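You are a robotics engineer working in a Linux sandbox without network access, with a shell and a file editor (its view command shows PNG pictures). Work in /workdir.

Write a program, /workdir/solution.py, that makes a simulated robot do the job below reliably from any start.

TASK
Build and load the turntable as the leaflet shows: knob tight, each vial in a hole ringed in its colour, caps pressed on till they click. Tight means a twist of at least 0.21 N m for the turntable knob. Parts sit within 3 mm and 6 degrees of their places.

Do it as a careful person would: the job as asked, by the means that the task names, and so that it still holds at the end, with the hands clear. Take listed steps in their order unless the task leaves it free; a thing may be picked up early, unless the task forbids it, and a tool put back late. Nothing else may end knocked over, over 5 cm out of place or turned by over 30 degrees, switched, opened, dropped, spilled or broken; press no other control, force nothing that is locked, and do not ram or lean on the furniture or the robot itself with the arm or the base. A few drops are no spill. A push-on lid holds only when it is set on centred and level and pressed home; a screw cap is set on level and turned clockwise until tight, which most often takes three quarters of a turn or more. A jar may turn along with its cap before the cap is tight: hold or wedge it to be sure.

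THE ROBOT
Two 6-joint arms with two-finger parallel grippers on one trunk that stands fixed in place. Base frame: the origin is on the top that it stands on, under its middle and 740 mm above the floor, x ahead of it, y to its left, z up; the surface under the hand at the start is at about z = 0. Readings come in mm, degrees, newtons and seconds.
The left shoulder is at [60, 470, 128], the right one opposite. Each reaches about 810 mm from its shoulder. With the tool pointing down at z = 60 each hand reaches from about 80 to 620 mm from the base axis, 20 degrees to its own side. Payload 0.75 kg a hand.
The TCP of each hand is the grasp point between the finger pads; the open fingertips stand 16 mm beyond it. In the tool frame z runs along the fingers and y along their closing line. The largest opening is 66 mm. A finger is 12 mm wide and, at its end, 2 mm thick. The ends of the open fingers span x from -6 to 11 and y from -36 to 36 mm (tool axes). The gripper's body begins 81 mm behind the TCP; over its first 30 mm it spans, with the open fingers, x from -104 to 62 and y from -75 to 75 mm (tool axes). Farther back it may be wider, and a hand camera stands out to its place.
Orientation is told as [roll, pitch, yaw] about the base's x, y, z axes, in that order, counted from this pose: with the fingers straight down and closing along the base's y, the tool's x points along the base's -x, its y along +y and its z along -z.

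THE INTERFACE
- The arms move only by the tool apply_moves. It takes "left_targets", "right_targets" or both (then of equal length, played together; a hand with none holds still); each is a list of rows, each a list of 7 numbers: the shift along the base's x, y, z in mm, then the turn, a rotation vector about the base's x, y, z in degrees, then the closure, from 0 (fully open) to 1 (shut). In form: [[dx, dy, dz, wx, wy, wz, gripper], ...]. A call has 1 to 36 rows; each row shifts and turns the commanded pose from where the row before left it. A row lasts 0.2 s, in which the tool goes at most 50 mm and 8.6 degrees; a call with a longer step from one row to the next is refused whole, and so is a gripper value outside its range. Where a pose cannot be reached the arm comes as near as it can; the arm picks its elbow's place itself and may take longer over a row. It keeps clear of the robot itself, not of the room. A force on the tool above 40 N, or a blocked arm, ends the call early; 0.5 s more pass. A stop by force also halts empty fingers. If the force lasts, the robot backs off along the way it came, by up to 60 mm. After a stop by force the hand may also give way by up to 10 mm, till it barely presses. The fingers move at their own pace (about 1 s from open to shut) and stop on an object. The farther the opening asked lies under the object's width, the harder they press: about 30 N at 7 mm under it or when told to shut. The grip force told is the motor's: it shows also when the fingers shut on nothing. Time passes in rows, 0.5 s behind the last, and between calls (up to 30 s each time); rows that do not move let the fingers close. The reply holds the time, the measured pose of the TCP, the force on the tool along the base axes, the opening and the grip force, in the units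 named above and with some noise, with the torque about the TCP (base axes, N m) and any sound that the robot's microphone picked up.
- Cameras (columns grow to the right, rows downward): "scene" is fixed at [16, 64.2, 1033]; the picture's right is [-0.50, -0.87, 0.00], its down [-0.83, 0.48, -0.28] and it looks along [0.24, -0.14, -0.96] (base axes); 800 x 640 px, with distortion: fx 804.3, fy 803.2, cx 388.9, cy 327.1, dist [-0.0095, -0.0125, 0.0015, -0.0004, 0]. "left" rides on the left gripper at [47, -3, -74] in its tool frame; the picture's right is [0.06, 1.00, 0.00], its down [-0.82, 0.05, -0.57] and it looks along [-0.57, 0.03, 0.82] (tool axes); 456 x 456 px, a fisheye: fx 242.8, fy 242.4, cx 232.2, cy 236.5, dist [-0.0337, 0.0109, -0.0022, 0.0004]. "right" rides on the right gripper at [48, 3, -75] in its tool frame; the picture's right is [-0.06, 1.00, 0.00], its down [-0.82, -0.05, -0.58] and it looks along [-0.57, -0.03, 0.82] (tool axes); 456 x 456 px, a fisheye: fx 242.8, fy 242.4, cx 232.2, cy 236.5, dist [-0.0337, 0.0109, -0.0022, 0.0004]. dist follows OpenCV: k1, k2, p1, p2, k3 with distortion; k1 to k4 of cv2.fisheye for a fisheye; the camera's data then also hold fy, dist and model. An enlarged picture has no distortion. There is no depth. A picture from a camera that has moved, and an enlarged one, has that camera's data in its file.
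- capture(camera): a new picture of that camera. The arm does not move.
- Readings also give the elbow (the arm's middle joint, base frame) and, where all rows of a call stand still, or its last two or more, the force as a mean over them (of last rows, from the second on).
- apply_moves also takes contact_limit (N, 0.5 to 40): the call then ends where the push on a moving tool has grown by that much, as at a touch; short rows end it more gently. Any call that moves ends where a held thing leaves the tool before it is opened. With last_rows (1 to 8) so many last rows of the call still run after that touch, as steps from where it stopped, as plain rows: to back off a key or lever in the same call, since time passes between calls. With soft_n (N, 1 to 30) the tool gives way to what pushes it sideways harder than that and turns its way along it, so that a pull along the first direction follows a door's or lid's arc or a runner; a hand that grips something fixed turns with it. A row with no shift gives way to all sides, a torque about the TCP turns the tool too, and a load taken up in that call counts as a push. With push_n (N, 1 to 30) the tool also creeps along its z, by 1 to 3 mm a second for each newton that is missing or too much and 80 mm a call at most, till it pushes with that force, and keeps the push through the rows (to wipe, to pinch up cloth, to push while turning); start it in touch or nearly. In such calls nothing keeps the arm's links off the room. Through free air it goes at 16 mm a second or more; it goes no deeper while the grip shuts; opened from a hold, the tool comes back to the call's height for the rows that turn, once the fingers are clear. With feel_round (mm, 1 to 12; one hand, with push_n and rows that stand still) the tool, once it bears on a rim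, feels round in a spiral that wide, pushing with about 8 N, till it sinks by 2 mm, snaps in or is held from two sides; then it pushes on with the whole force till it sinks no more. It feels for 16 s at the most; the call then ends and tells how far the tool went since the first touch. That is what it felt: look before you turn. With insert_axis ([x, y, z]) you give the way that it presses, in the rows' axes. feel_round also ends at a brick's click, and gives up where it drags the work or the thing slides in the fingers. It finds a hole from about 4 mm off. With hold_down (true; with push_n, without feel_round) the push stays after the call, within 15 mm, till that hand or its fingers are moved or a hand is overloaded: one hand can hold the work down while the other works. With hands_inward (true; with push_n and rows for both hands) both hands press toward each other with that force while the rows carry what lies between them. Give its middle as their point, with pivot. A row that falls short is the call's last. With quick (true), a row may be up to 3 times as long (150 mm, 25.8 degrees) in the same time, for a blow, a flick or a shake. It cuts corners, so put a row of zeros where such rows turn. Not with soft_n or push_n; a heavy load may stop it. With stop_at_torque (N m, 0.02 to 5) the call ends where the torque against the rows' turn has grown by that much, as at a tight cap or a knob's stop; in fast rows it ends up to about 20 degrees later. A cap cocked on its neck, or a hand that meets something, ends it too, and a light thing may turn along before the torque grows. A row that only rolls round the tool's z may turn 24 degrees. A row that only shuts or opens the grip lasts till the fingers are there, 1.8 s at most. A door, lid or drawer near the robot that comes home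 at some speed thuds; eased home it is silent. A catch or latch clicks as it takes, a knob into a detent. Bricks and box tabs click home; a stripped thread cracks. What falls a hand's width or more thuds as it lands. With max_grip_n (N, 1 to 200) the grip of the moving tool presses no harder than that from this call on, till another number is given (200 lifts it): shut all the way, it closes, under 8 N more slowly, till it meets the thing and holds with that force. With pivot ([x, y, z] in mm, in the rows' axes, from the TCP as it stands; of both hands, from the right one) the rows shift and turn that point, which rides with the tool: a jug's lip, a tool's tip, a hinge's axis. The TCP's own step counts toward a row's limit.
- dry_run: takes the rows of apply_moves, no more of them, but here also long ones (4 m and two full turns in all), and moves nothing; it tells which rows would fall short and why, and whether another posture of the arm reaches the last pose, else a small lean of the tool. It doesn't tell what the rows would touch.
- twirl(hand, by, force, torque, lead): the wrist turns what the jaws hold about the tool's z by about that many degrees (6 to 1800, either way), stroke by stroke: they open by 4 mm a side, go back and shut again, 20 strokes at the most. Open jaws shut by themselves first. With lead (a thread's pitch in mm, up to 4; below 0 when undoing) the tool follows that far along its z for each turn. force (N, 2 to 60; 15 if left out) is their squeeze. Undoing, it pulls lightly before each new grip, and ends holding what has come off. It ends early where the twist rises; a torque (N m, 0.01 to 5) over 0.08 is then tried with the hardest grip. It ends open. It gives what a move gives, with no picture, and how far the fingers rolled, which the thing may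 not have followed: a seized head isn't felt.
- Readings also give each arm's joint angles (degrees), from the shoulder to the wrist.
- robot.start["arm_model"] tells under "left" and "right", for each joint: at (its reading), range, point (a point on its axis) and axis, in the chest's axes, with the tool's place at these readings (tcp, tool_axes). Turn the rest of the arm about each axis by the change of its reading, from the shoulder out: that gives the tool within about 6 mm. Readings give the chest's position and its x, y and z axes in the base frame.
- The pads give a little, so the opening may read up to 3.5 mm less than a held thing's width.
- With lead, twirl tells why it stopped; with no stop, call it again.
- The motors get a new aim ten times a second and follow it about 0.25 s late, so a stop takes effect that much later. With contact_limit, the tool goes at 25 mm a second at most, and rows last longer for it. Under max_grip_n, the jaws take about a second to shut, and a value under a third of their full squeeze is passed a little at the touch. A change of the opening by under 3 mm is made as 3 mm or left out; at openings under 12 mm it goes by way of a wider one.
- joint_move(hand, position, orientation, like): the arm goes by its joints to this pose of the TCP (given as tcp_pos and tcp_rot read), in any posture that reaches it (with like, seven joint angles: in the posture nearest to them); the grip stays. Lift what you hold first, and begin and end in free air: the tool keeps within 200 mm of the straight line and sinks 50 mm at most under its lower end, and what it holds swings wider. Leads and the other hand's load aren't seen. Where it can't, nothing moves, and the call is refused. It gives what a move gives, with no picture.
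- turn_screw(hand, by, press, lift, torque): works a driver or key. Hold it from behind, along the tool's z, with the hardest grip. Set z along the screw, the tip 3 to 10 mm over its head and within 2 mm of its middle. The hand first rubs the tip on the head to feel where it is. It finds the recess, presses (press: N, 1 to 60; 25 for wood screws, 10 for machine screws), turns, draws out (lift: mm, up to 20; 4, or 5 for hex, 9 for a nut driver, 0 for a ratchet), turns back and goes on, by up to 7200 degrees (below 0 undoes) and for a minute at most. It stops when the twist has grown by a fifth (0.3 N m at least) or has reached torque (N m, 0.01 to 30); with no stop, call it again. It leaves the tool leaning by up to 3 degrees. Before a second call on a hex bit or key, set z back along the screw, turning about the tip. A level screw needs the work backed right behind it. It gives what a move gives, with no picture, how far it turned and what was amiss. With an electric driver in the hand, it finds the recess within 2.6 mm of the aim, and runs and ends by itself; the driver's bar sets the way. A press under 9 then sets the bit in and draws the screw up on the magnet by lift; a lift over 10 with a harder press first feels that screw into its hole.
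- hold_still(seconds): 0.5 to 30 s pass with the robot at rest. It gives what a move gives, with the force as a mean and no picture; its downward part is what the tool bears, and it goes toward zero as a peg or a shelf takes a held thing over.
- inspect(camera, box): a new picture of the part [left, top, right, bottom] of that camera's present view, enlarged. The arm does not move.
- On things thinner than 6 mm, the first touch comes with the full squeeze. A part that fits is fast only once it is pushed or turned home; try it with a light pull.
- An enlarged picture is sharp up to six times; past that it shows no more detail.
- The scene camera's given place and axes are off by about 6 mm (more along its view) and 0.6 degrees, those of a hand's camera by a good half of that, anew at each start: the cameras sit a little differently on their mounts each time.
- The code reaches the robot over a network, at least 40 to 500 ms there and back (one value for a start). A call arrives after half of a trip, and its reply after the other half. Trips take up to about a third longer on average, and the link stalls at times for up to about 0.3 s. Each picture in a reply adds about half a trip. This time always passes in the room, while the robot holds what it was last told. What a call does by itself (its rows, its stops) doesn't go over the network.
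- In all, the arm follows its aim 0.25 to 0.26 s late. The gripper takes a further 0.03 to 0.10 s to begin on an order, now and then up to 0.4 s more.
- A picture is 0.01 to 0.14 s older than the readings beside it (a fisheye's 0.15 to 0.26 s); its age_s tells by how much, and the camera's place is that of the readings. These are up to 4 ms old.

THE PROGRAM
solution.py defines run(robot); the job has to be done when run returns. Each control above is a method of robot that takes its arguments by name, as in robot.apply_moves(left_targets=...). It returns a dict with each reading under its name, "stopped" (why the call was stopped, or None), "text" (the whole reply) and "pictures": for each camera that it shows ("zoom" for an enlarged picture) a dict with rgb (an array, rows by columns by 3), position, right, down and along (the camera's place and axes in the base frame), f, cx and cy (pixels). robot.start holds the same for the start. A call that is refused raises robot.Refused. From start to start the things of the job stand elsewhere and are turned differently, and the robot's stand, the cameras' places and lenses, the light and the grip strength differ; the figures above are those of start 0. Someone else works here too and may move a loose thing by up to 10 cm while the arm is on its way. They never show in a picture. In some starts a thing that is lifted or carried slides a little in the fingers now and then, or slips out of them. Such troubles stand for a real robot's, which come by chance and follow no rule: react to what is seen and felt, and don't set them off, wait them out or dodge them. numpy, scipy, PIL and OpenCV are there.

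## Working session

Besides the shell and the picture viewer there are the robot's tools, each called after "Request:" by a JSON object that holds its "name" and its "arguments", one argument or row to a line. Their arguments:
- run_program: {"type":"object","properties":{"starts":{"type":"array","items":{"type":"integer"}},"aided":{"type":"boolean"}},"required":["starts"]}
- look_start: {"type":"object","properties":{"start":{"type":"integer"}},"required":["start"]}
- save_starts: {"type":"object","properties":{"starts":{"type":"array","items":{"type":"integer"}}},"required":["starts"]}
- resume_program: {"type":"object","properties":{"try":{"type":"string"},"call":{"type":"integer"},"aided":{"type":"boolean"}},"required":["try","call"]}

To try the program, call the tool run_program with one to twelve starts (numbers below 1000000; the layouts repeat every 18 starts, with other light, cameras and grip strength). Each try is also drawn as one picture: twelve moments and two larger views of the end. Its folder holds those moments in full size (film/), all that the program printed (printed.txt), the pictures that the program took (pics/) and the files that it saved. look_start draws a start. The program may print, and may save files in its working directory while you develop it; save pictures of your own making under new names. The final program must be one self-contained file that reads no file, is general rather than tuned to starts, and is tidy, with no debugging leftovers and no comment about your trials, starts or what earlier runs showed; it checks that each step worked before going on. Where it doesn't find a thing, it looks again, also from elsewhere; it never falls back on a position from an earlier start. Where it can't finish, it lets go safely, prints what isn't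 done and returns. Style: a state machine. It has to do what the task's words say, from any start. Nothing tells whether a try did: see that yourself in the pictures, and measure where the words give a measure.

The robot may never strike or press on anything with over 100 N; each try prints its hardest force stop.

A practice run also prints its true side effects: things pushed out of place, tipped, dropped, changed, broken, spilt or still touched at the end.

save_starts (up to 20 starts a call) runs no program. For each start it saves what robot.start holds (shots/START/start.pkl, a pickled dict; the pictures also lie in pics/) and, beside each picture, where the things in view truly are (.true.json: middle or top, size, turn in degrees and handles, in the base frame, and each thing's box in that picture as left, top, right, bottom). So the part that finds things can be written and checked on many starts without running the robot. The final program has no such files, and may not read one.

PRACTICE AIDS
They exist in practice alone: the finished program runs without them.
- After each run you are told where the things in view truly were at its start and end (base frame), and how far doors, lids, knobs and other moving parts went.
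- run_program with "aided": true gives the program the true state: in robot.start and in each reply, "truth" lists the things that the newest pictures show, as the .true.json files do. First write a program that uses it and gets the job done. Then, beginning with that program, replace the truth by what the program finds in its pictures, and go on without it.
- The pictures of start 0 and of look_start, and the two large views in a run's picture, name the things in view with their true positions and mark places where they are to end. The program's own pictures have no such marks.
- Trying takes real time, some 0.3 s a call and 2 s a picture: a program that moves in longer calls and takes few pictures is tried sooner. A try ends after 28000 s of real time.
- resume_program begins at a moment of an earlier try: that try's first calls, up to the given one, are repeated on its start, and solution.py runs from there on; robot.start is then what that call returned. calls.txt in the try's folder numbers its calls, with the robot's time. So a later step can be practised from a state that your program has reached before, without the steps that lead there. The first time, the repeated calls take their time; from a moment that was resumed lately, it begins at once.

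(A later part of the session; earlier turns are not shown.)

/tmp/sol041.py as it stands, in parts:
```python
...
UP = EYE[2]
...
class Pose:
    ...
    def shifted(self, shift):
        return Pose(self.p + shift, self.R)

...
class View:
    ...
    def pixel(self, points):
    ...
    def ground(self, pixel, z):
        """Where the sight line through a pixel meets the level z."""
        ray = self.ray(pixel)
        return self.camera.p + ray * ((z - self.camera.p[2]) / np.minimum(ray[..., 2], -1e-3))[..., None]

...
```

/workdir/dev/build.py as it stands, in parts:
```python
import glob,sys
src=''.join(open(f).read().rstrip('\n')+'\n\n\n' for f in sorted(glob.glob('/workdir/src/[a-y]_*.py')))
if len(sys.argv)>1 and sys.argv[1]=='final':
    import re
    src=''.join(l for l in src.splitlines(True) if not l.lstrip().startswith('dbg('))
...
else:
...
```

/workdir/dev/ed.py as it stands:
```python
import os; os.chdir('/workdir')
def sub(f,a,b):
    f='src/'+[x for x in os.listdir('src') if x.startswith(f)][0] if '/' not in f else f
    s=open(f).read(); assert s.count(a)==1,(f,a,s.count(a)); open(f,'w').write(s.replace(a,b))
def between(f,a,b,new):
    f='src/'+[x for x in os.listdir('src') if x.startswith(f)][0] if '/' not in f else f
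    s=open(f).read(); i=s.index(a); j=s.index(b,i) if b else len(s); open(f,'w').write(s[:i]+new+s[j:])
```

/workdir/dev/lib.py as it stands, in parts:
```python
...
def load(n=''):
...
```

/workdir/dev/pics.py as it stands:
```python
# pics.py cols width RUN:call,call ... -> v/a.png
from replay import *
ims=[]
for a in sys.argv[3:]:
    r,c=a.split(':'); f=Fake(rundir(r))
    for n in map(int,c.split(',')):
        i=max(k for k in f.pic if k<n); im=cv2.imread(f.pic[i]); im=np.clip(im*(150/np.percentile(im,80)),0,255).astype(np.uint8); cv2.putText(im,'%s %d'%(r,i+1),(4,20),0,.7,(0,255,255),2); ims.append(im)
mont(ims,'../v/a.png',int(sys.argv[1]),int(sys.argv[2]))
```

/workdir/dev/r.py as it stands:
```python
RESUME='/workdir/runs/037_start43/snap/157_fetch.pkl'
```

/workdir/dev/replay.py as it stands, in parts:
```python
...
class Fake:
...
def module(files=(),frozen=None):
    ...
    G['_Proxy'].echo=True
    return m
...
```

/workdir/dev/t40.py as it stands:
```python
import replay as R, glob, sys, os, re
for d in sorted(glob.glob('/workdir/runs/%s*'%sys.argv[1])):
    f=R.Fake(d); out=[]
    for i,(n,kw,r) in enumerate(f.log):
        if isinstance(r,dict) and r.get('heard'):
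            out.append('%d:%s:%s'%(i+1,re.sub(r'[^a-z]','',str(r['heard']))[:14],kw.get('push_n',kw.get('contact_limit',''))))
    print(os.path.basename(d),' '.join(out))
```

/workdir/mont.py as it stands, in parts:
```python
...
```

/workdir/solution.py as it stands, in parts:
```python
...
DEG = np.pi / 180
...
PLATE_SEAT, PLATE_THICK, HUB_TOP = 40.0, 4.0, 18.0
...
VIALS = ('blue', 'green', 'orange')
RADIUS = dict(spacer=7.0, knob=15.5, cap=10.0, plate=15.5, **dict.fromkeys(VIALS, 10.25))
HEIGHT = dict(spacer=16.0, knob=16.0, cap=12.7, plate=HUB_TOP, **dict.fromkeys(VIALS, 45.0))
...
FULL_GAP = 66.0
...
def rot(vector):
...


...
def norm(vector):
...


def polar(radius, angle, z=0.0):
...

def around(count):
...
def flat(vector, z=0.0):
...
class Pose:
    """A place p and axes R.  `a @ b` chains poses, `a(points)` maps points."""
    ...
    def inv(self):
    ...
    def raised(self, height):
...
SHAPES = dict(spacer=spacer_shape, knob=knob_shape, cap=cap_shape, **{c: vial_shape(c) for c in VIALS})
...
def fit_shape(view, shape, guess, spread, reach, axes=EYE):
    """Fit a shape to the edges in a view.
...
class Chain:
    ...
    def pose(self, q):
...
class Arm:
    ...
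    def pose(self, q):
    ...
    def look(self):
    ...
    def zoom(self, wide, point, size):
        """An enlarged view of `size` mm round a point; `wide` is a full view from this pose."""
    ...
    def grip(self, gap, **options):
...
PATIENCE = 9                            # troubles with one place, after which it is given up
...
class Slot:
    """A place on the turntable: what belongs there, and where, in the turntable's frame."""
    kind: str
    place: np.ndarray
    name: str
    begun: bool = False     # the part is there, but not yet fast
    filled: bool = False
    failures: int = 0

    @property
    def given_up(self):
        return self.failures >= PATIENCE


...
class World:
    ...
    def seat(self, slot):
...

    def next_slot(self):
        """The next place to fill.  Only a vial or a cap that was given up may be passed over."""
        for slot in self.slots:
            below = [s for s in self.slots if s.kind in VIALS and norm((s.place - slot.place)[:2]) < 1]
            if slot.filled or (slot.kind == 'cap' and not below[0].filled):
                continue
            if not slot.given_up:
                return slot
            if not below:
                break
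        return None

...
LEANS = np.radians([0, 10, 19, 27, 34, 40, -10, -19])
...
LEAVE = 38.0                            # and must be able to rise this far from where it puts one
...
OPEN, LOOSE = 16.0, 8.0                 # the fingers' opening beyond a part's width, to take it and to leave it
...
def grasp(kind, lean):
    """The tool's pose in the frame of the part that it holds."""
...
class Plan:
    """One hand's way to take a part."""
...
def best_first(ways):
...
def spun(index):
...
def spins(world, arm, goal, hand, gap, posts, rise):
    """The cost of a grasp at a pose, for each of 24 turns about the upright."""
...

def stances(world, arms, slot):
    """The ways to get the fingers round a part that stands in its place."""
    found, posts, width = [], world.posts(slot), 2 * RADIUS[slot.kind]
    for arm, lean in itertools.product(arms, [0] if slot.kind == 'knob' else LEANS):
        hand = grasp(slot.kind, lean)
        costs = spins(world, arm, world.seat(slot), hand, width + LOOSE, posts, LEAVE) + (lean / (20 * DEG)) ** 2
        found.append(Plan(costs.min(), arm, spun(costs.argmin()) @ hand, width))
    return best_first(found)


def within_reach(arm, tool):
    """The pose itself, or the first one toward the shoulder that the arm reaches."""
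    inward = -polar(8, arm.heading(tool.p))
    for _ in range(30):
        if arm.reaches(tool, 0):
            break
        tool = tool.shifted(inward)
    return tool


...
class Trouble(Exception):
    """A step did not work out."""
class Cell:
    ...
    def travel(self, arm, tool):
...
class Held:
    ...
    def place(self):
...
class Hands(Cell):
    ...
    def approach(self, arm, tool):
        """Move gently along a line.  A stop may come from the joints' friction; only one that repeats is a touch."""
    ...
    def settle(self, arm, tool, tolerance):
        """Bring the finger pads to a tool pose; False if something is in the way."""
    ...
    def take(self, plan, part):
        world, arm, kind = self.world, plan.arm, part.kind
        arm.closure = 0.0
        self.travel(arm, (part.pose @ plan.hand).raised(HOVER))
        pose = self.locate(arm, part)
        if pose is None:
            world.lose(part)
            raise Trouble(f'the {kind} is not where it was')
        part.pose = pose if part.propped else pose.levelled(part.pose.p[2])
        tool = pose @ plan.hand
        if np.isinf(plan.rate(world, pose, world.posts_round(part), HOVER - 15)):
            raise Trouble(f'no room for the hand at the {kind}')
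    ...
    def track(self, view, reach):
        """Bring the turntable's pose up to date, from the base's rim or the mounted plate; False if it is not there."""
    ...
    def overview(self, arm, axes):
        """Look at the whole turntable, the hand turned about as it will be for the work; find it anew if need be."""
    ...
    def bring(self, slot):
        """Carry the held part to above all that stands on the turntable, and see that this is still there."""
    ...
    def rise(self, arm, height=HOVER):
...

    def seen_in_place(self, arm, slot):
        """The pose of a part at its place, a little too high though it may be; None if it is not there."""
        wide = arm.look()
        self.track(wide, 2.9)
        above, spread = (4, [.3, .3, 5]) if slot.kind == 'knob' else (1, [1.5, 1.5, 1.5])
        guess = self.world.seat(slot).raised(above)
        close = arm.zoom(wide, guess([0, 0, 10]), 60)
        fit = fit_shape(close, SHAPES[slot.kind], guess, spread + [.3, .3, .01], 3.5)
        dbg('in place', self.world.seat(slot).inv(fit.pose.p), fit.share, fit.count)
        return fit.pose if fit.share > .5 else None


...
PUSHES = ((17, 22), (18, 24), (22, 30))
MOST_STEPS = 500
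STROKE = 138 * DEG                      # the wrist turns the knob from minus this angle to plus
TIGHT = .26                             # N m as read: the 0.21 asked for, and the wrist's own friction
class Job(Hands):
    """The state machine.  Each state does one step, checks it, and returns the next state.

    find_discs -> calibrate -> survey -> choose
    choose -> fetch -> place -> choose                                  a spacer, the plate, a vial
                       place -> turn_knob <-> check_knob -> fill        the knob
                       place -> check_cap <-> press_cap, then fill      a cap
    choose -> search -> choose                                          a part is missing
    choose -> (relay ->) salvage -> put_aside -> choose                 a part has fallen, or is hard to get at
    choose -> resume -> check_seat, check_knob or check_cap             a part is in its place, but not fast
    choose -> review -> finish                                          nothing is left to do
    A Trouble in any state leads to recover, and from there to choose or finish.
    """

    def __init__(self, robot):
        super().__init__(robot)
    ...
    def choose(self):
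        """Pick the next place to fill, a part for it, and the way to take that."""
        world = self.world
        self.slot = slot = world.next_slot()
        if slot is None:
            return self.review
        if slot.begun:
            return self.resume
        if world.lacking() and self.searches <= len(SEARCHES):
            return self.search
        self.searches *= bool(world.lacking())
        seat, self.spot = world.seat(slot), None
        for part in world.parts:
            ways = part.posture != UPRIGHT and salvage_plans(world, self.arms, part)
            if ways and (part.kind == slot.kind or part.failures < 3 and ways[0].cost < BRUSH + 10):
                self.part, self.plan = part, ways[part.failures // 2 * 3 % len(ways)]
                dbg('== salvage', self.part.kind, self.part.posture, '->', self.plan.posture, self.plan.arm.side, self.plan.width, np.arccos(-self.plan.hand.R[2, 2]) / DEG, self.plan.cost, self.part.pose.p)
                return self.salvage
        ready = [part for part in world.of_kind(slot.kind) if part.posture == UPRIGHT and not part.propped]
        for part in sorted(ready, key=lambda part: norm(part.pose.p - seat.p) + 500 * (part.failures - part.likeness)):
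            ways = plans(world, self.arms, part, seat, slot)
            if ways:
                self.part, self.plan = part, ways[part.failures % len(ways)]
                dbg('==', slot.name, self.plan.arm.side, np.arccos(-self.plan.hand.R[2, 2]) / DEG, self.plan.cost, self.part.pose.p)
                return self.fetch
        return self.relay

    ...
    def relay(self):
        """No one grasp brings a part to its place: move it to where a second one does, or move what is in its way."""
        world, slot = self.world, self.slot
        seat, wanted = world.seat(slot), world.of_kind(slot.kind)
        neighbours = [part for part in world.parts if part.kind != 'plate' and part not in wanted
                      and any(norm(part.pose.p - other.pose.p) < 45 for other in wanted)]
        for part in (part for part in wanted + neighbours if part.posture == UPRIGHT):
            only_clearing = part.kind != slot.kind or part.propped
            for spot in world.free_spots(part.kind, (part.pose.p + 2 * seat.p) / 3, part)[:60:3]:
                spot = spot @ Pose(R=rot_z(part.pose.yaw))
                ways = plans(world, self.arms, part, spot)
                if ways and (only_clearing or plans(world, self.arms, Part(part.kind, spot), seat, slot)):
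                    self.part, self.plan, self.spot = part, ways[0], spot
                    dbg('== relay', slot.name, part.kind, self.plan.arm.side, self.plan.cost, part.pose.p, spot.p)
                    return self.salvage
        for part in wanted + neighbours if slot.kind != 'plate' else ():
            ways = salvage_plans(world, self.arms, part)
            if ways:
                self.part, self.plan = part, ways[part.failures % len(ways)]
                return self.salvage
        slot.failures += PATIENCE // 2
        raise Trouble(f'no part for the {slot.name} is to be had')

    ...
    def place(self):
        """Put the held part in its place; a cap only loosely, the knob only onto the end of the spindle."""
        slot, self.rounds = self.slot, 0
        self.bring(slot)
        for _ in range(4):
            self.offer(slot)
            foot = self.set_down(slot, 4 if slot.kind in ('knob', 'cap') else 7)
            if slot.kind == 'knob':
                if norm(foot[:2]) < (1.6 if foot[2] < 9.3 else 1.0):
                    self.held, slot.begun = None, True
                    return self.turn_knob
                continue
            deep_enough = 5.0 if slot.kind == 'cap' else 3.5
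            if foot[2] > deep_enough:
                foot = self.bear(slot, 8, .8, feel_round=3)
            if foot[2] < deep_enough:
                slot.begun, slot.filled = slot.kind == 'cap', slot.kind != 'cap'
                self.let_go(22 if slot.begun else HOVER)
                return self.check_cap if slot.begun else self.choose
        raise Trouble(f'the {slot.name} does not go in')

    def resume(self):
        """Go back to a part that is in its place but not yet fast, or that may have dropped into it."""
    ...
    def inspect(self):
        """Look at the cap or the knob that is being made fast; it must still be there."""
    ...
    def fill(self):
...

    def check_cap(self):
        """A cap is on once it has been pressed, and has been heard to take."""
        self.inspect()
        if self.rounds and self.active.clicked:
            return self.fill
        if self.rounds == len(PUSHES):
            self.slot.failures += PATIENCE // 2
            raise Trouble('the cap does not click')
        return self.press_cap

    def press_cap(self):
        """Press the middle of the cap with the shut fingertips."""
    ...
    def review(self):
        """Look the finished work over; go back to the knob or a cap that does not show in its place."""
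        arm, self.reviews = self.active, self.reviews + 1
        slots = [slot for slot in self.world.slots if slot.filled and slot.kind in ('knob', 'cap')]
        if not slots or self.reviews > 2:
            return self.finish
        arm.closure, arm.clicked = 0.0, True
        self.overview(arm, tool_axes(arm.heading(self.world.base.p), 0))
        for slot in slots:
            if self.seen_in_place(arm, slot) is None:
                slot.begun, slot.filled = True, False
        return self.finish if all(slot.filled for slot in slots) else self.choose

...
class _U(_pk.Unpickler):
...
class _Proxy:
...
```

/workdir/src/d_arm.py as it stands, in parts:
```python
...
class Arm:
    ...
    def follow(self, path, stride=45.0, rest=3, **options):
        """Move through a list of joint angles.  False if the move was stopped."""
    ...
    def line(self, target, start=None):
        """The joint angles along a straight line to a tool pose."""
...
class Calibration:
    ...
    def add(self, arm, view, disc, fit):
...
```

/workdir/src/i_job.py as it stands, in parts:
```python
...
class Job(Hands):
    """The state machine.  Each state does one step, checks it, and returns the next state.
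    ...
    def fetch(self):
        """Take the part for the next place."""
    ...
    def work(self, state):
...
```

View /workdir/v/a.png

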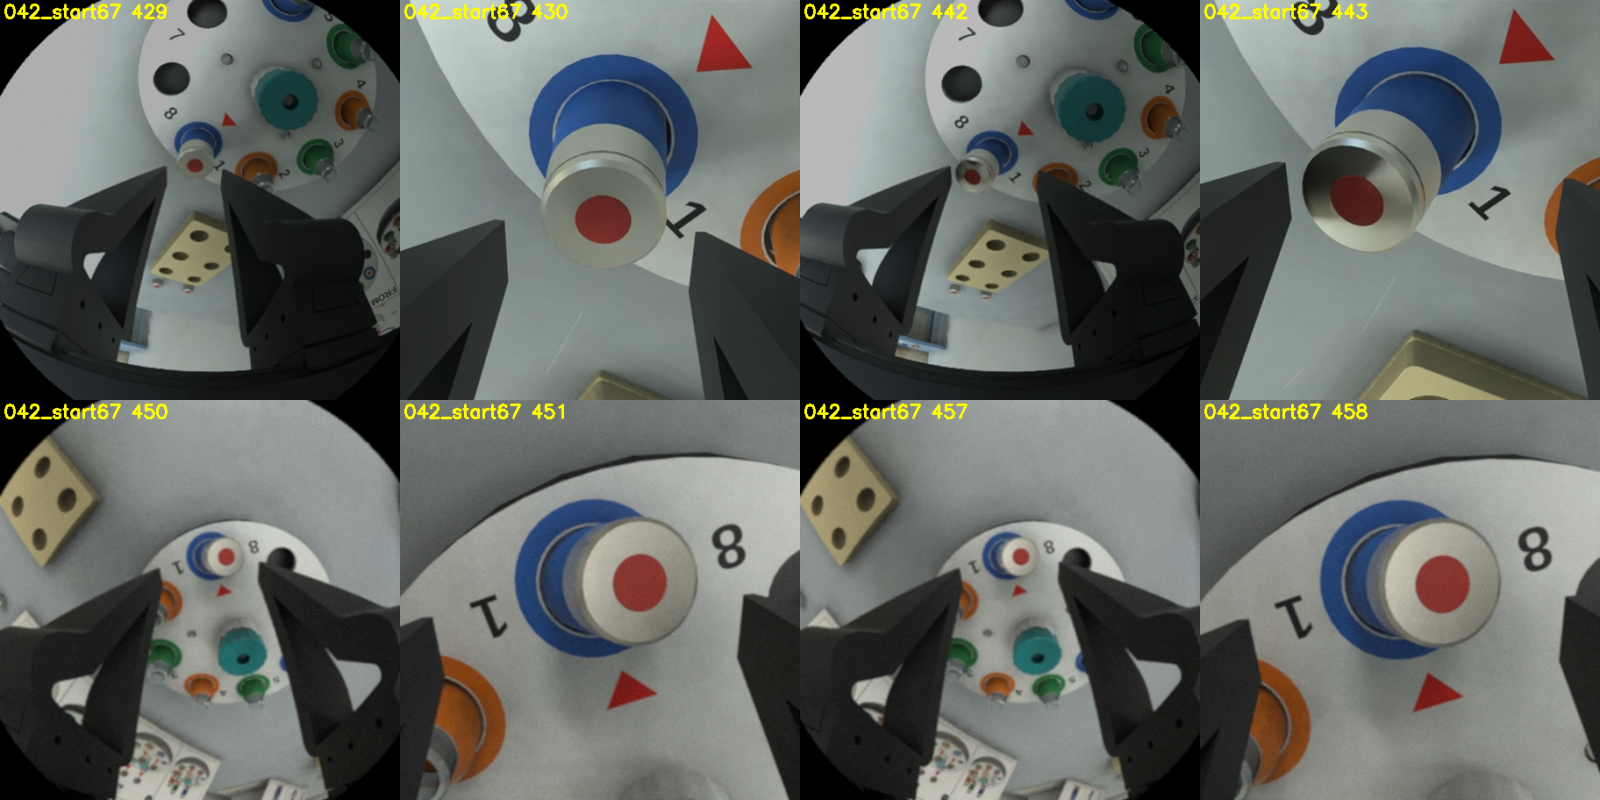

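```bash
cd /workdir/dev; cp ../solution.py /tmp/sol042.py; cat > /tmp/e.py <<'E'
from ed import sub, between
sub('e_world',"""    filled: bool = False
    failures: int = 0
""","""    filled: bool = False
    clicked: bool = False   # a cap that was pressed, and was heard to take
    doubtful: bool = False  # the vial under a cap may lean
    failures: int = 0
""")
sub('e_world',"""    def next_slot(self):
        \"\"\"The next place to fill.  Only a vial or a cap that was given up may be passed over.\"\"\"
        for slot in self.slots:
            below = [s for s in self.slots if s.kind in VIALS and norm((s.place - slot.place)[:2]) < 1]
            if slot.filled or (slot.kind == 'cap' and not below[0].filled):
                continue
            if not slot.given_up:
                return slot
            if not below:
                break
""","""    def vial_at(self, slot):
        \"\"\"The place of the vial in the same hole as a place; None where that is not in a hole.\"\"\"
        return next((s for s in self.slots if s.kind in VIALS and norm((s.place - slot.place)[:2]) < 1), None)

    def next_slot(self):
        \"\"\"The next place to fill.  Only a vial or a cap that was given up may be passed over.\"\"\"
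        for slot in self.slots:
            if slot.filled or (slot.kind == 'cap' and not self.vial_at(slot).filled):
                continue
            if not slot.given_up:
                return slot
            if not self.vial_at(slot):
                break
""")
between('f_plan',"def stances(","def within_reach",'''def stances(world, arms, slot, play=LOOSE, unlike=None):
    """The ways to get the fingers round a part that stands in its place; if need be, crosswise to another way."""
    found, posts, width = [], world.posts(slot), 2 * RADIUS[slot.kind]
    likeness = 20 * np.sin(around(24) - np.arctan2(*unlike.hand.R[1::-1, 1])) ** 2 if unlike else 0
    for arm, lean in itertools.product(arms, [0] if slot.kind == 'knob' else LEANS):
        hand = grasp(slot.kind, lean)
        costs = spins(world, arm, world.seat(slot), hand, width + play, posts, LEAVE)
        costs += likeness + (lean / (20 * DEG)) ** 2
        found.append(Plan(costs.min(), arm, spun(costs.argmin()) @ hand, width, play=play))
    return best_first(found)


''')
between('h_skills',"    def seen_in_place(",None,'''    def pinch(self, plan, slot):
        """Shut the fingers lightly on a part in its place and open them again, which rights it in that direction."""
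        arm, tool = plan.arm, self.world.seat(slot) @ plan.hand
        arm.closure = 1 - (plan.width + plan.play) / FULL_GAP
        self.overview(arm, tool.R)
        tool = self.world.seat(slot) @ plan.hand
        self.travel(arm, tool.raised(LEAVE))
        if not (self.approach(arm, tool.raised(7)) and self.settle(arm, tool.raised(2), .8)):
            raise Trouble(f'the hand did not get down to the {slot.name}')
        arm.grip(plan.width - 4)
        dbg('pinched', arm.gap, arm.squeeze, arm.force, arm.heard)
        arm.grip(plan.width + plan.play)
        self.rise(arm, LEAVE)

    def seen_in_place(self, arm, slot):
        """The pose of a part at its place, too high or on a leaning vial though it may be; None if it is not there."""
        wide = arm.look()
        self.track(wide, 2.9)
        above, spread = (4, [.3, .3, 5]) if slot.kind == 'knob' else (1, [1.5, 1.5, 1.5])
        if slot.clicked:
            above, spread = 0, [3, 3, .02]
        guess = self.world.seat(slot).raised(above)
        close = arm.zoom(wide, guess([0, 0, 10]), 60)
        fit = fit_shape(close, SHAPES[slot.kind], guess, spread + [.3, .3, .01], 3.5)
        if slot.kind == 'cap' and fit.share < .8:
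            pivot = self.world.base @ Pose(flat(slot.place, PLATE_SEAT))
            guesses = [pivot @ Pose(R=rot(lean)) @ pivot.inv @ guess for lean in polar(10 * DEG, around(8))]
            fits = [fit_shape(close, cap_shape, guess, spread + [2, 2, .01], 3.5) for guess in guesses]
            fit = max([fit] + [other for other in fits if other.share > .7], key=lambda other: other.share)
        dbg('in place', self.world.seat(slot).inv(fit.pose.p), fit.share, fit.count, self.leaning(slot, fit.pose))
        return fit.pose if fit.share > .5 else None

    def leaning(self, slot, pose):
        """How far the top of a part is off to the side of its place."""
        return norm(self.world.seat(slot).inv(pose([0, 0, HEIGHT[slot.kind]]))[:2])
''')
sub('i_job',"""MOST_STEPS = 500
""","""ASKEW = 2.2                             # a cap this far off its hole sits on a vial that leans by some 5 degrees
MOST_STEPS = 500
""")
sub('i_job',"""    choose -> search -> choose  ""","""    choose -> straighten -> choose                                      a vial leans in its hole
    choose -> search -> choose  """)
sub('i_job',"""        if slot.begun:
            return self.resume
""","""        if slot.doubtful:
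            return self.straighten
        if slot.begun:
            return self.resume
""")
sub('i_job',"""        slot, self.rounds = self.slot, 0
        self.bring(slot)
""","""        slot, self.rounds = self.slot, 0
        slot.clicked = False
        self.bring(slot)
""")
sub('i_job',"""        raise Trouble(f'the {slot.name} does not go in')

""","""        slot.doubtful = slot.kind == 'cap'
        raise Trouble(f'the {slot.name} does not go in')

    def straighten(self):
        \"\"\"Stand the vial under a cap's place upright, with two pinches crosswise to each other.\"\"\"
        vial, plan = self.world.vial_at(self.slot), None
        self.slot.doubtful = False
        for _ in range(2):
            ways = stances(self.world, self.arms, vial, 26, unlike=plan)
            if not ways:
                raise Trouble(f'no hand gets at the {vial.name}')
            plan = ways[0]
            dbg('== straighten', plan.arm.side, plan.cost, plan.hand.R[:, 1], np.arccos(-plan.hand.R[2, 2]) / DEG)
            self.pinch(plan, vial)
        return self.choose

""")
between('i_job',"    def check_cap(self):","        if self.rounds == len(PUSHES)",'''    def check_cap(self):
        """A cap is on once it has been pressed and heard to take, and its vial stands upright."""
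        slot = self.slot
        slot.clicked |= self.rounds > 0 and self.active.clicked
        self.inspect()
        if self.leaning(slot, self.pose) > ASKEW + 2 * (not slot.clicked) + .15 * slot.failures:
            slot.doubtful = True
            raise Trouble(f'the {self.world.vial_at(slot).name} leans')
        if slot.clicked:
            return self.fill
''')
sub('i_job',"""            self.slot.failures += PATIENCE // 2
            raise Trouble('the cap does not click')""","""            slot.failures += PATIENCE // 2
            raise Trouble('the cap does not click')""")
sub('i_job',"""        arm.closure, arm.clicked = 0.0, True
""","""        arm.closure = 0.0
""")
sub('i_job',"""            if self.seen_in_place(arm, slot) is None:
""","""            pose = self.seen_in_place(arm, slot)
            if pose is None or self.leaning(slot, pose) > ASKEW + .5:
""")
sub('i_job',"go back to the knob or a cap that does not show in its place","go back to the knob or a cap that is not right in its place")
E
PYTHONPATH=. python3 /tmp/e.py; cat > t41.py <<'E'
import replay as R, numpy as np, glob, os, sys
m=R.module(); out=[]
def dbg(*a):
    if a[0]=='in place': out.append(a)
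m.dbg=dbg
L=[];C=[]
for d in sorted(glob.glob('/workdir/runs/04[012]_start*')+glob.glob('/workdir/runs/03[567]_start*')):
    run=os.path.basename(d)
    for kind in ('review','check_cap'):
      for s in sorted(glob.glob(d+'/snap/*_%s.pkl'%kind)):
        name=os.path.basename(s)[:-4]; n=int(name.split('_')[0])
        f=R.Fake(d); f.i=n; u=m._U(open(s,'rb')); u.robot=m._Proxy(f); job=u.load(); out.clear()
        if kind=='review':
            for sl in job.world.slots: sl.clicked=sl.kind=='cap' and sl.filled
            try: job.review()
            except R.Done: pass
            v=[o[4] for o in out[1:]]; L+=v
            if v and (max(v)>1.7 or min(o[2] for o in out[1:])<.8): print(run,name,np.round(v,1),[round(float(o[2]),2) for o in out[1:]])
        elif job.rounds and job.active.clicked:
            job.slot.clicked=True; job.seen_in_place(job.active,job.slot); C.append(out[0][4])
            if out[0][4]>1.7 or out[0][2]<.8: print('  ',run,name,job.slot.name,out[0][1:])
for v in (L,C): print(len(v),np.percentile(v,[50,80,90,95,99,100]))
E
python3 t41.py
```

```text
035_start23 664_review [1.4 1.1 1.2 1.2 0.1 0.8] [0.75, 0.8, 1.0, 1.0, 1.0, 0.8]
035_start25 676_review [0.8 0.3 0.8 1.8 1.0 1.4] [0.65, 0.6, 0.82, 0.72, 0.95, 0.85]
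036_start34 653_review [0.9 0.2 0.9 1.1 0.7 1.4] [0.88, 0.78, 0.93, 1.0, 1.0, 1.0]
036_start35 601_review [0.8 0.9 0.6 0.7 1.4 0.6] [0.57, 0.8, 0.82, 1.0, 0.95, 1.0]
037_start36 615_review [0.2 0.3 1.2 1.3 1.7 0.4] [1.0, 1.0, 1.0, 1.0, 1.0, 1.0]
   037_start36 581_check_cap cap in hole 5 (array([ 0.1, -1.9,  0.0]), np.float64(1.0), 40, np.float64(1.8527855063407306))
037_start39 618_review [0.5 0.9 1.7 1.1 0.5 0.5] [0.82, 0.88, 0.9, 1.0, 0.95, 1.0]
037_start41 613_review [1.1 0.4 0.9 1.0 0.4 1.8] [0.97, 1.0, 1.0, 1.0, 1.0, 1.0]
   037_start41 611_check_cap cap in hole 6 (array([-2.0, -0.1, -0.0]), np.float64(1.0), 40, np.float64(2.0517269181752638))
040_start51 613_review [0.4 0.8 0.6 1.0 0.7 1.7] [1.0, 1.0, 0.78, 1.0, 1.0, 1.0]
041_start54 651_review [0.9 0.4 1.5 0.8 1.3 0.9] [0.68, 0.53, 0.6, 0.78, 1.0, 1.0]
041_start56 626_review [0.2 0.7 0.6 0.5 0.9 0.9] [0.62, 0.93, 1.0, 1.0, 1.0, 1.0]
041_start61 647_review [0.3 0.6 0.4 1.7 0.7 0.7] [0.65, 1.0, 0.95, 1.0, 1.0, 1.0]
042_start67 1227_review [1.5 0.4 1.1 1.1 0.9] [0.75, 0.93, 1.0, 1.0, 0.93]
   042_start67 441_check_cap cap in hole 1 (array([ 2.3, -5.5, -0.3]), np.float64(0.9), 40, np.float64(8.595082340446456))
299 [0.7 1.1 1.3 1.5 1.7 1.8]
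300 [0.6 0.9 1.0 1.3 1.7 8.6]
```

```bash
cd /workdir/dev; cat > /tmp/e.py <<'E'
from ed import sub, between
sub('h_skills',"""        if slot.clicked:
            above, spread = 0, [3, 3, .02]
""","")
sub('h_skills',"""            fits = [fit_shape(close, cap_shape, guess, spread + [2, 2, .01], 3.5) for guess in guesses]
            fit = max([fit] + [other for other in fits if other.share > .7], key=lambda other: other.share)
""","""            fits = [fit_shape(close, cap_shape, leaning, spread + [2, 2, .01], 3.5) for leaning in guesses]
            fit = max([fit] + [other for other in fits if other.share > .7], key=lambda other: other.share)
        if slot.clicked:        # the cap's height is known, which tells its place more sharply
            top = fit.pose(UP * HEIGHT['cap'])
            fit.pose = fit.pose.shifted(close.ground(close.pixel(top), guess.p[2] - above + HEIGHT['cap']) - top)
""")
E
PYTHONPATH=. python3 /tmp/e.py; python3 t41.py; cat res.sh; ls ../runs/042_start67/snap | grep '^44'
```

```text
035_start25 676_review [0.8 0.2 0.8 1.9 1.1 1.4] [0.82, 0.93, 0.9, 1.0, 1.0, 1.0]
037_start36 615_review [0.2 0.3 1.2 1.3 1.7 0.4] [1.0, 1.0, 0.95, 1.0, 1.0, 1.0]
   037_start36 581_check_cap cap in hole 5 (array([ 0.1, -1.8,  0.0]), np.float64(1.0), 40, np.float64(1.8527242858270592))
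037_start41 613_review [1.1 0.4 0.9 1.0 0.4 1.8] [0.93, 1.0, 1.0, 1.0, 1.0, 1.0]
   037_start41 611_check_cap cap in hole 6 (array([-2.0, -0.1, -0.0]), np.float64(1.0), 40, np.float64(2.0506710368632417))
040_start46 598_review [0.5 1.0 0.4 1.2 1.2 0.1] [0.75, 1.0, 0.97, 1.0, 1.0, 1.0]
041_start54 651_review [1.0 0.4 1.4 0.9 1.3 0.9] [0.8, 0.55, 0.88, 1.0, 1.0, 1.0]
   042_start67 441_check_cap cap in hole 1 (array([ 1.9, -5.5,  0.3]), np.float64(1.0), 40, np.float64(8.688189983888323))
299 [0.7 1.1 1.3 1.4 1.7 1.9]
300 [0.6 0.9 1.0 1.3 1.7 8.7]
#!/bin/bash
# res.sh RUN CALL [extra.py]
cd /workdir; echo "RESUME='$(ls /workdir/runs/$1/snap/$2_*.pkl | tail -1)'" > dev/r.py; cat dev/r.py; python3 dev/build.py dev/r.py $3
441_check_cap.pkl
443_recover.pkl
445_choose.pkl
445_resume.pkl
449_check_cap.pkl
```

```bash
cd /workdir/dev; bash res.sh 042_start67 441; cat e24.py | head -40; cat p.py
```

```text
RESUME='/workdir/runs/042_start67/snap/441_check_cap.pkl'
 built
def resumed(job,name):
    w=job.world; rng=np.random.default_rng(int(w.base.p[0])+SEED); left=list(DROPS); place=Job.place
    def place2(self):
        if self.slot.kind=='plate' and left:
            d,z=left.pop(0); arm=self.held.arm; here=self.held.place
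            way=flat(here.p-w.base.p); way=rot_z(rng.uniform(-.5,.5))@way/norm(way)
            goal=Pose(flat(w.base.p+way*d,z),rot_z(w.base.yaw+wrap(here.yaw-w.base.yaw)*min(1,d/250)))
            self.travel(arm,within_reach(arm,goal@self.held.pose.inv))
            arm.grip(50); arm.grip(0); self.slot.failures=0; self.troubles=0
            dbg('DROP',d,z); self.check_hold()
        if self.slot.kind=='knob': return self.finish
        return place(self)
    place2.__name__='place'; Job.place=place2
    job.work(getattr(job,name))
SEED=1; DROPS=[(60,90),(35,90),(10,90),(80,110),(0,75)]
```

Request:
{"name": "resume_program", "arguments": {
  "try": "runs/042_start67",
  "call": 441
}}

```text
start 67: the program ran to its end; ended at 1241 s after 220 calls; force stops 0; side effects: none; picture: runs/043_start67/film.png
truly, at the start (base frame, mm): turntable base middle [288.0, -28.0, 35.0], turned -17.0 degrees; brass spacer middle [135.0, -19.0, 8.0], turned 109.0 degrees; brass spacer middle [428.0, -2.0, 8.0], turned -146.0 degrees; brass spacer middle [148.0, -95.0, 8.0], turned -46.0 degrees; hole plate middle [238.0, 296.0, 9.0], turned -118.0 degrees; blue banded vial middle [157.0, -161.0, 23.0], turned -45.0 degrees; orange banded vial middle [194.0, -404.0, 23.0], turned -100.0 degrees; green banded vial middle [443.0, -138.0, 23.0], turned 129.0 degrees; orange banded vial middle [200.0, -360.0, 23.0], turned -140.0 degrees; green banded vial middle [441.0, -216.0, 23.0], turned 76.0 degrees; blue banded vial middle [199.0, -228.0, 23.0], turned -67.0 degrees; turntable knob middle [201.0, 145.0, 8.0], turned -65.0 degrees; snap cap middle [250.0, 106.0, 6.0], turned 98.0 degrees; snap cap middle [404.0, -367.0, 6.0], turned 81.0 degrees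; snap cap middle [249.0, -326.0, 6.0], turned -150.0 degrees; snap cap middle [-18.0, -255.0, 6.0], turned -94.0 degrees
truly, at the end (base frame, mm): turntable base middle [288.0, -28.0, 35.0], turned -18.0 degrees; hole plate middle [288.0, -27.0, 49.0], turned -18.0 degrees; blue banded vial middle [260.0, 28.0, 47.0], turned -36.0 degrees; orange banded vial middle [343.0, 1.0, 47.0], turned 17.0 degrees; green banded vial middle [308.0, 31.0, 47.0], turned 134.0 degrees; orange banded vial middle [316.0, -83.0, 47.0], turned -129.0 degrees; green banded vial middle [347.0, -46.0, 47.0], turned 87.0 degrees; blue banded vial middle [270.0, -86.0, 47.0], turned -64.0 degrees; turntable knob middle [288.0, -28.0, 66.0], turned -87.0 degrees; snap cap middle [270.0, -86.0, 67.0], turned 105.0 degrees; snap cap middle [343.0, 1.0, 67.0], turned 167.0 degrees; snap cap middle [316.0, -83.0, 68.0], turned -124.0 degrees; snap cap middle [260.0, 28.0, 67.0], turned -127.0 degrees; snap cap middle [308.0, 31.0, 67.0], turned 126.0 degrees; snap cap middle [347.0, -46.0, 67.0], turned -12.0 degrees; gas inlet tube middle [321.0, 470.0, 54.0], turned -90.0 degrees
check_cap: the vial in hole 1 leans
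The turntable is built and loaded.
calls 220 real 158
```

```bash
cd /workdir/dev; sed -n '1,/== cap in hole 2/p' ../runs/043_start67/dbg.txt | cut -c1-130; tail -8 ../runs/043_start67/dbg.txt | cut -c1-100; python3 t40.py 043
```

```text
[442] turntable [-0.3  0.1 -0.1] [0.0 0.0 0.1] 0.89 147
[443] in place [ 2.0 -5.4  0.4] 1.0 40 8.67
[443] TROUBLE the vial in hole 1 leans   
[443] state recover
[445] state straighten
[445] == straighten right 0.02 [-0.5 -0.9  0.0] 0.0
[448] turntable [-0.5  0.7  1.7] [-0.3  0.0 -0.6] 0.88 166
[451] settle [-0.2 -0.0 -0.1]
[452] pinched 19.4 10.2 [-0.1  0.1  4.3] 
[454] == straighten right 1.04 [ 0.9 -0.5  0.0] 0.0
[456] turntable [0.4 0.7 0.4] [ 0.0  0.0 -0.1] 0.84 165
[459] settle [-0.4 -0.0 -0.3]
[460] pinched 19.4 10.1 [0.3 1.1 8.2] 
[462] state resume
[464] turntable [ 0.1 -0.5 -0.2] [-0.1  0.1  0.0] 0.81 167
[466] turntable [-0.7  0.4 -1.3] [-0.0 -0.0 -0.1] 0.87 109
[467] in place [-0.5  0.4  0.0] 1.0 40 0.65
[467] == cap in hole 2 right 0.0 0.01 [ 247.6 -324.0   -0.0]
[654] in place [-0.9 -1.0  0.0] 1.0 40 1.37
[655] turntable [-0.0 -0.0  0.1] [-0.0  0.0  0.0] 0.85 166
[656] in place [ 0.3 -0.8 -0.0] 1.0 40 0.84
[657] turntable [ 0.0 -0.0 -0.0] [-0.0 -0.0  0.0] 0.86 167
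[658] in place [ 0.7  0.1 -0.0] 1.0 40 0.65
[659] turntable [-0.0 -0.1  0.0] [-0.1  0.0 -0.0] 0.83 167
[660] in place [ 0.3  0.2 -0.0] 1.0 40 0.36
[660] state finish
043_start67 48:snap: 91:snap:17 124:snap:17 162:snap:17 198:snap:17
```

```bash
cd /workdir/dev; cat > e25.py <<'E'
def resumed(job,name):
    w=job.world; fetch=Job.fetch; done=set(); amounts=[7,5,3.5,7,6,4.5]
    def fetch2(self):
        slot=self.slot
        if slot.kind=='cap' and slot.name not in done:
            done.add(slot.name); vial=w.vial_at(slot); plan=stances(w,self.arms,vial,26)[0]; arm=plan.arm
            arm.closure=1-30/66; self.overview(arm,w.base.R@plan.hand.R)
            tool=(w.seat(vial)@plan.hand).raised(16)
            self.travel(arm,tool.raised(30)); self.settle(arm,tool,1)
            a=amounts.pop(0)
            arm.follow(arm.line(tool.shifted(tool.R[:,1]*(7.7+a))),stride=3,rest=4)
            arm.follow(arm.line(tool),stride=3,rest=4); self.rise(arm,25); arm.look()
            dbg('KNOCK',a)
        return fetch(self)
    fetch2.__name__='fetch'; Job.fetch=fetch2
    job.work(getattr(job,name))
E
grep '== cap in hole 1' ../runs/042_start68/dbg.txt; n=$(grep '== cap in hole 1' ../runs/042_start68/dbg.txt | head -1 | sed 's/^.\([0-9]*\).*/\1/'); ls ../runs/042_start68/snap | grep "^$n"; bash res.sh 042_start68 $n dev/e25.py
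```

```text
[389] == cap in hole 1 right 0.0 0.01 [ 223.0 -127.7   -0.0]
389_choose.pkl
389_fetch.pkl
RESUME='/workdir/runs/042_start68/snap/389_fetch.pkl'
 built
```

Request:
{"name": "resume_program", "arguments": {
  "try": "runs/042_start68",
  "call": 389
}}

```text
start 68: the program ran to its end; ended at 1430 s after 286 calls; force stops 0; side effects: none; picture: runs/044_start68/film.png
truly, at the start (base frame, mm): turntable base middle [281.0, 36.0, 35.0], turned -100.0 degrees; brass spacer middle [114.0, 142.0, 8.0], turned 61.0 degrees; brass spacer middle [218.0, 168.0, 8.0], turned -156.0 degrees; brass spacer middle [406.0, 108.0, 8.0], turned 89.0 degrees; hole plate middle [249.0, 293.0, 9.0], turned 98.0 degrees; blue banded vial middle [321.0, -85.0, 23.0], turned -1.0 degrees; orange banded vial middle [261.0, -232.0, 23.0], turned 169.0 degrees; green banded vial middle [209.0, -191.0, 23.0], turned -105.0 degrees; orange banded vial middle [464.0, -320.0, 23.0], turned -80.0 degrees; green banded vial middle [70.0, -211.0, 23.0], turned -169.0 degrees; blue banded vial middle [107.0, -147.0, 23.0], turned -140.0 degrees; turntable knob middle [131.0, 61.0, 8.0], turned 51.0 degrees; snap cap middle [422.0, 155.0, 6.0], turned -94.0 degrees; snap cap middle [262.0, -189.0, 6.0], turned -167.0 degrees; snap cap middle [284.0, -288.0, 6.0], turned 70.0 degrees; snap cap middle [451.0, -265.0, 6.0], turned -20.0 degrees
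truly, at the end (base frame, mm): turntable base middle [281.0, 37.0, 35.0], turned -100.0 degrees; hole plate middle [281.0, 36.0, 49.0], turned -100.0 degrees; blue banded vial middle [220.0, 47.0, 47.0], turned 12.0 degrees; orange banded vial middle [230.0, 1.0, 47.0], turned -165.0 degrees; green banded vial middle [270.0, -25.0, 47.0], turned -101.0 degrees; orange banded vial middle [316.0, -15.0, 47.0], turned -40.0 degrees; green banded vial middle [342.0, 25.0, 47.0], turned 131.0 degrees; blue banded vial middle [332.0, 72.0, 47.0], turned -152.0 degrees; turntable knob middle [281.0, 37.0, 66.0], turned 52.0 degrees; snap cap middle [316.0, -15.0, 67.0], turned -105.0 degrees; snap cap middle [230.0, 1.0, 68.0], turned -117.0 degrees; snap cap middle [332.0, 72.0, 67.0], turned 104.0 degrees; snap cap middle [342.0, 25.0, 67.0], turned 45.0 degrees; snap cap middle [269.0, -25.0, 68.0], turned -34.0 degrees; snap cap middle [220.0, 47.0, 67.0], turned -154.0 degrees; gas inlet tube middle [321.0, 520.0, 54.0], turned -90.0 degrees
The turntable is built and loaded.
calls 286 real 243
```

```bash
cd /workdir/dev; grep 'KNOCK\|entry\|bear\|in place\|press' ../runs/044_start68/dbg.txt | cut -c1-90 | head -44;  python3 pics.py 3 400 044_start68:$(grep KNOCK ../runs/044_start68/dbg.txt | sed 's/^.\([0-9]*\).*/\1-389/' | bc | paste -sd,)
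```

```text
[398] KNOCK 7
[415] entry [1.0 2.7 3.1]  [-0.8 -1.8 -0.2]
[416] bear 4 [0.8 2.0 0.7]  [-0.5 -0.9  2.3] 
[420] in place [ 0.5  0.6 -0.0] 1.0 40 0.76
[424] press 4 [ 0.8 -0.8  1.6] [-0.8 -6.5  0.1]  
[425] press 17 [ 1.0  0.4 -0.4] [ 0.6  2.6 18.1] snap 
[430] in place [ 0.1 -0.4 -0.0] 1.0 40 0.38
[442] KNOCK 5
[462] entry [ 1.0 -0.7  7.5]  [0.5 0.6 0.4]
[463] bear 4 [ 1.3  0.9 -0.0]  [-0.5 -3.6  0.4] 
[467] in place [ 1.1  0.3 -0.2] 1.0 40 1.18
[475] press 4 [ 0.4 -0.7  0.8] [-1.1 -2.8  4.2]  
[476] press 17 [0.8 0.2 0.6] [ 0.3  0.8 18.1]  
[481] in place [ 0.5 -0.5 -0.0] 1.0 40 0.7
[489] KNOCK 3.5
[506] entry [ 1.6 -0.6  3.7]  [-1.9  2.5  0.0]
[507] bear 4 [ 1.2 -0.5  0.1]  [-1.1  3.0  1.1] 
[511] in place [ 0.5 -0.3 -0.1] 1.0 40 0.59
[515] press 4 [-1.8  0.4  0.1] [-1.9  6.2 -0.2]  
[516] press 17 [-1.6 -0.5 -0.5] [ 0.9 -1.8 18.6]  
[521] in place [-0.3 -0.0 -0.0] 1.0 40 0.35
[531] KNOCK 7
[554] entry [0.1 0.2 9.2]  [-0.3  1.0  0.3]
[555] bear 4 [ 1.2 -0.5  0.1]  [-1.5  4.7  0.4] 
[559] in place [ 0.5 -0.3 -0.3] 1.0 40 0.59
[563] press 4 [0.6 0.3 0.2] [-1.0  1.2  2.3]  
[564] press 17 [ 0.9  0.4 -1.5] [ 1.3 -3.9 18.9] snap 
[569] in place [ 0.3 -0.4  0.0] 1.0 40 0.47
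[579] KNOCK 6
[601] entry [-0.6  0.7  7.6]  [ 1.1 -0.1  0.3]
[602] bear 4 [-0.9 -0.1  0.2]  [-1.3 -1.3  3.7] 
[606] in place [-0.7 -0.2 -0.2] 1.0 40 0.75
[611] press 4 [1.2 0.7 1.3] [-1.5 -3.4  0.8]  
[612] press 17 [ 1.7  1.5 -0.9] [ 1.8  2.1 17.4] snap 
[617] in place [ 0.2 -0.2 -0.0] 1.0 40 0.28
[628] KNOCK 4.5
[644] entry [ 0.4 -0.6  6.7]  [-1.2 -1.2  0.2]
[645] bear 4 [ 0.4 -0.7  0.4]  [-1.6 -3.3  2.2] 
[649] in place [ 0.1 -0.3 -0.0] 1.0 40 0.3
[652] press 4 [-0.8  0.2  1.7] [-3.3 -4.7  2.1]  
[653] press 17 [-0.3  3.0 -0.0] [ 2.3  2.8 17.5] snap 
[658] in place [ 0.4 -0.4 -0.0] 1.0 40 0.53
[662] in place [ 0.7 -0.3  1.2] 0.88 80 0.78
[664] in place [-0.4 -0.3 -0.0] 1.0 40 0.47bash: bc: command not found
Traceback (most recent call last):
  File "/workdir/dev/pics.py", line 6, in <module>
    for n in map(int,c.split(',')):
             ~~~^^^^^^^^^^^^^^^^^^
ValueError: invalid literal for int() with base 10: ''
```

```bash
cd /workdir/dev; python3 pics.py 3 456 044_start68:9,53,100,142,190,239
```

```text
(no output)
```

View /workdir/v/a.png

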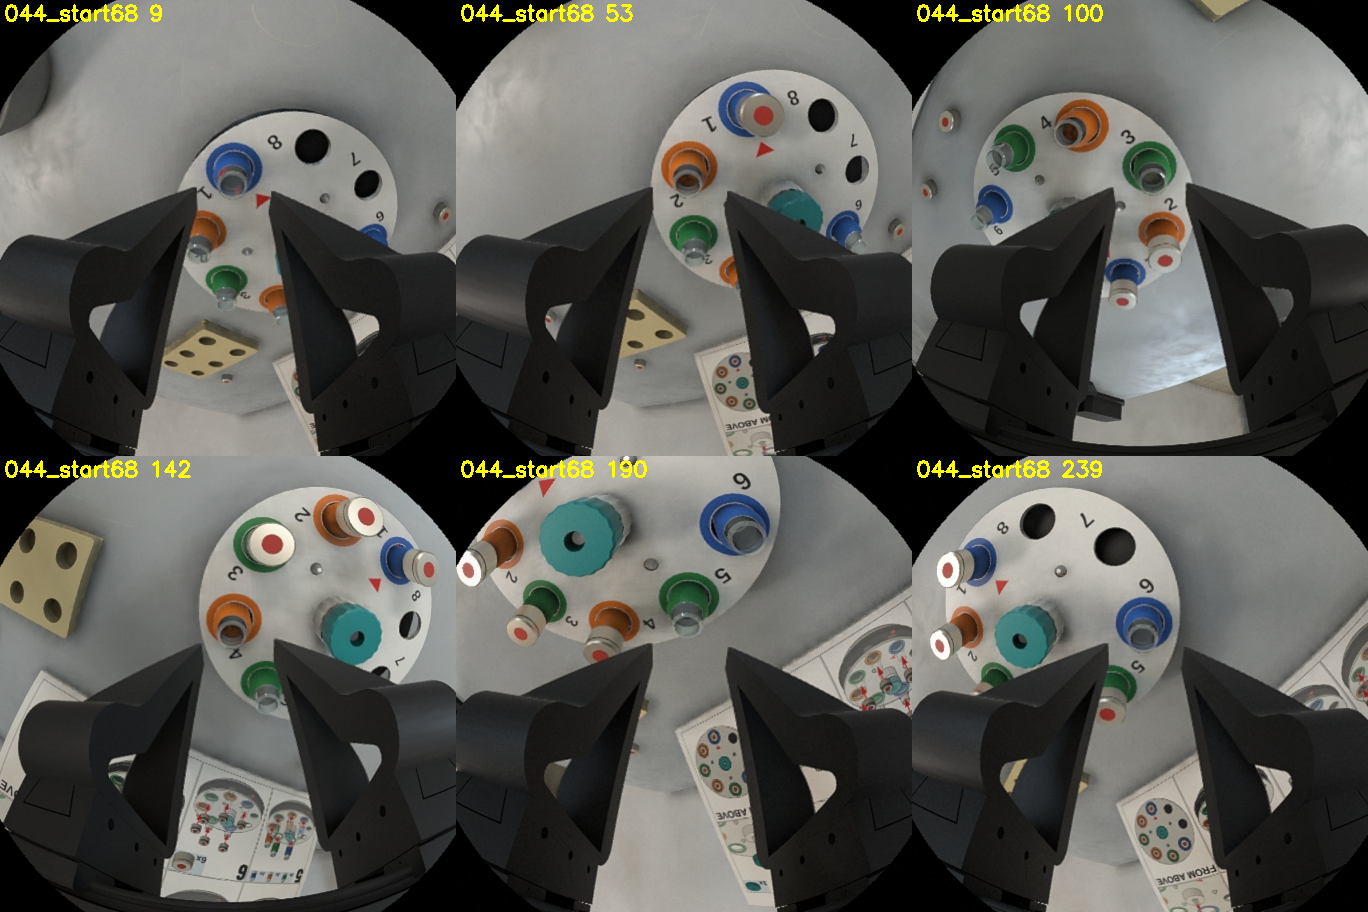

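```bash
cd /workdir; python3 dev/build.py; cp -r src bak/src_v6; cp solution.py /tmp/sol045.py; grep -c RESUME= solution.py
```

```text
 built
0
```

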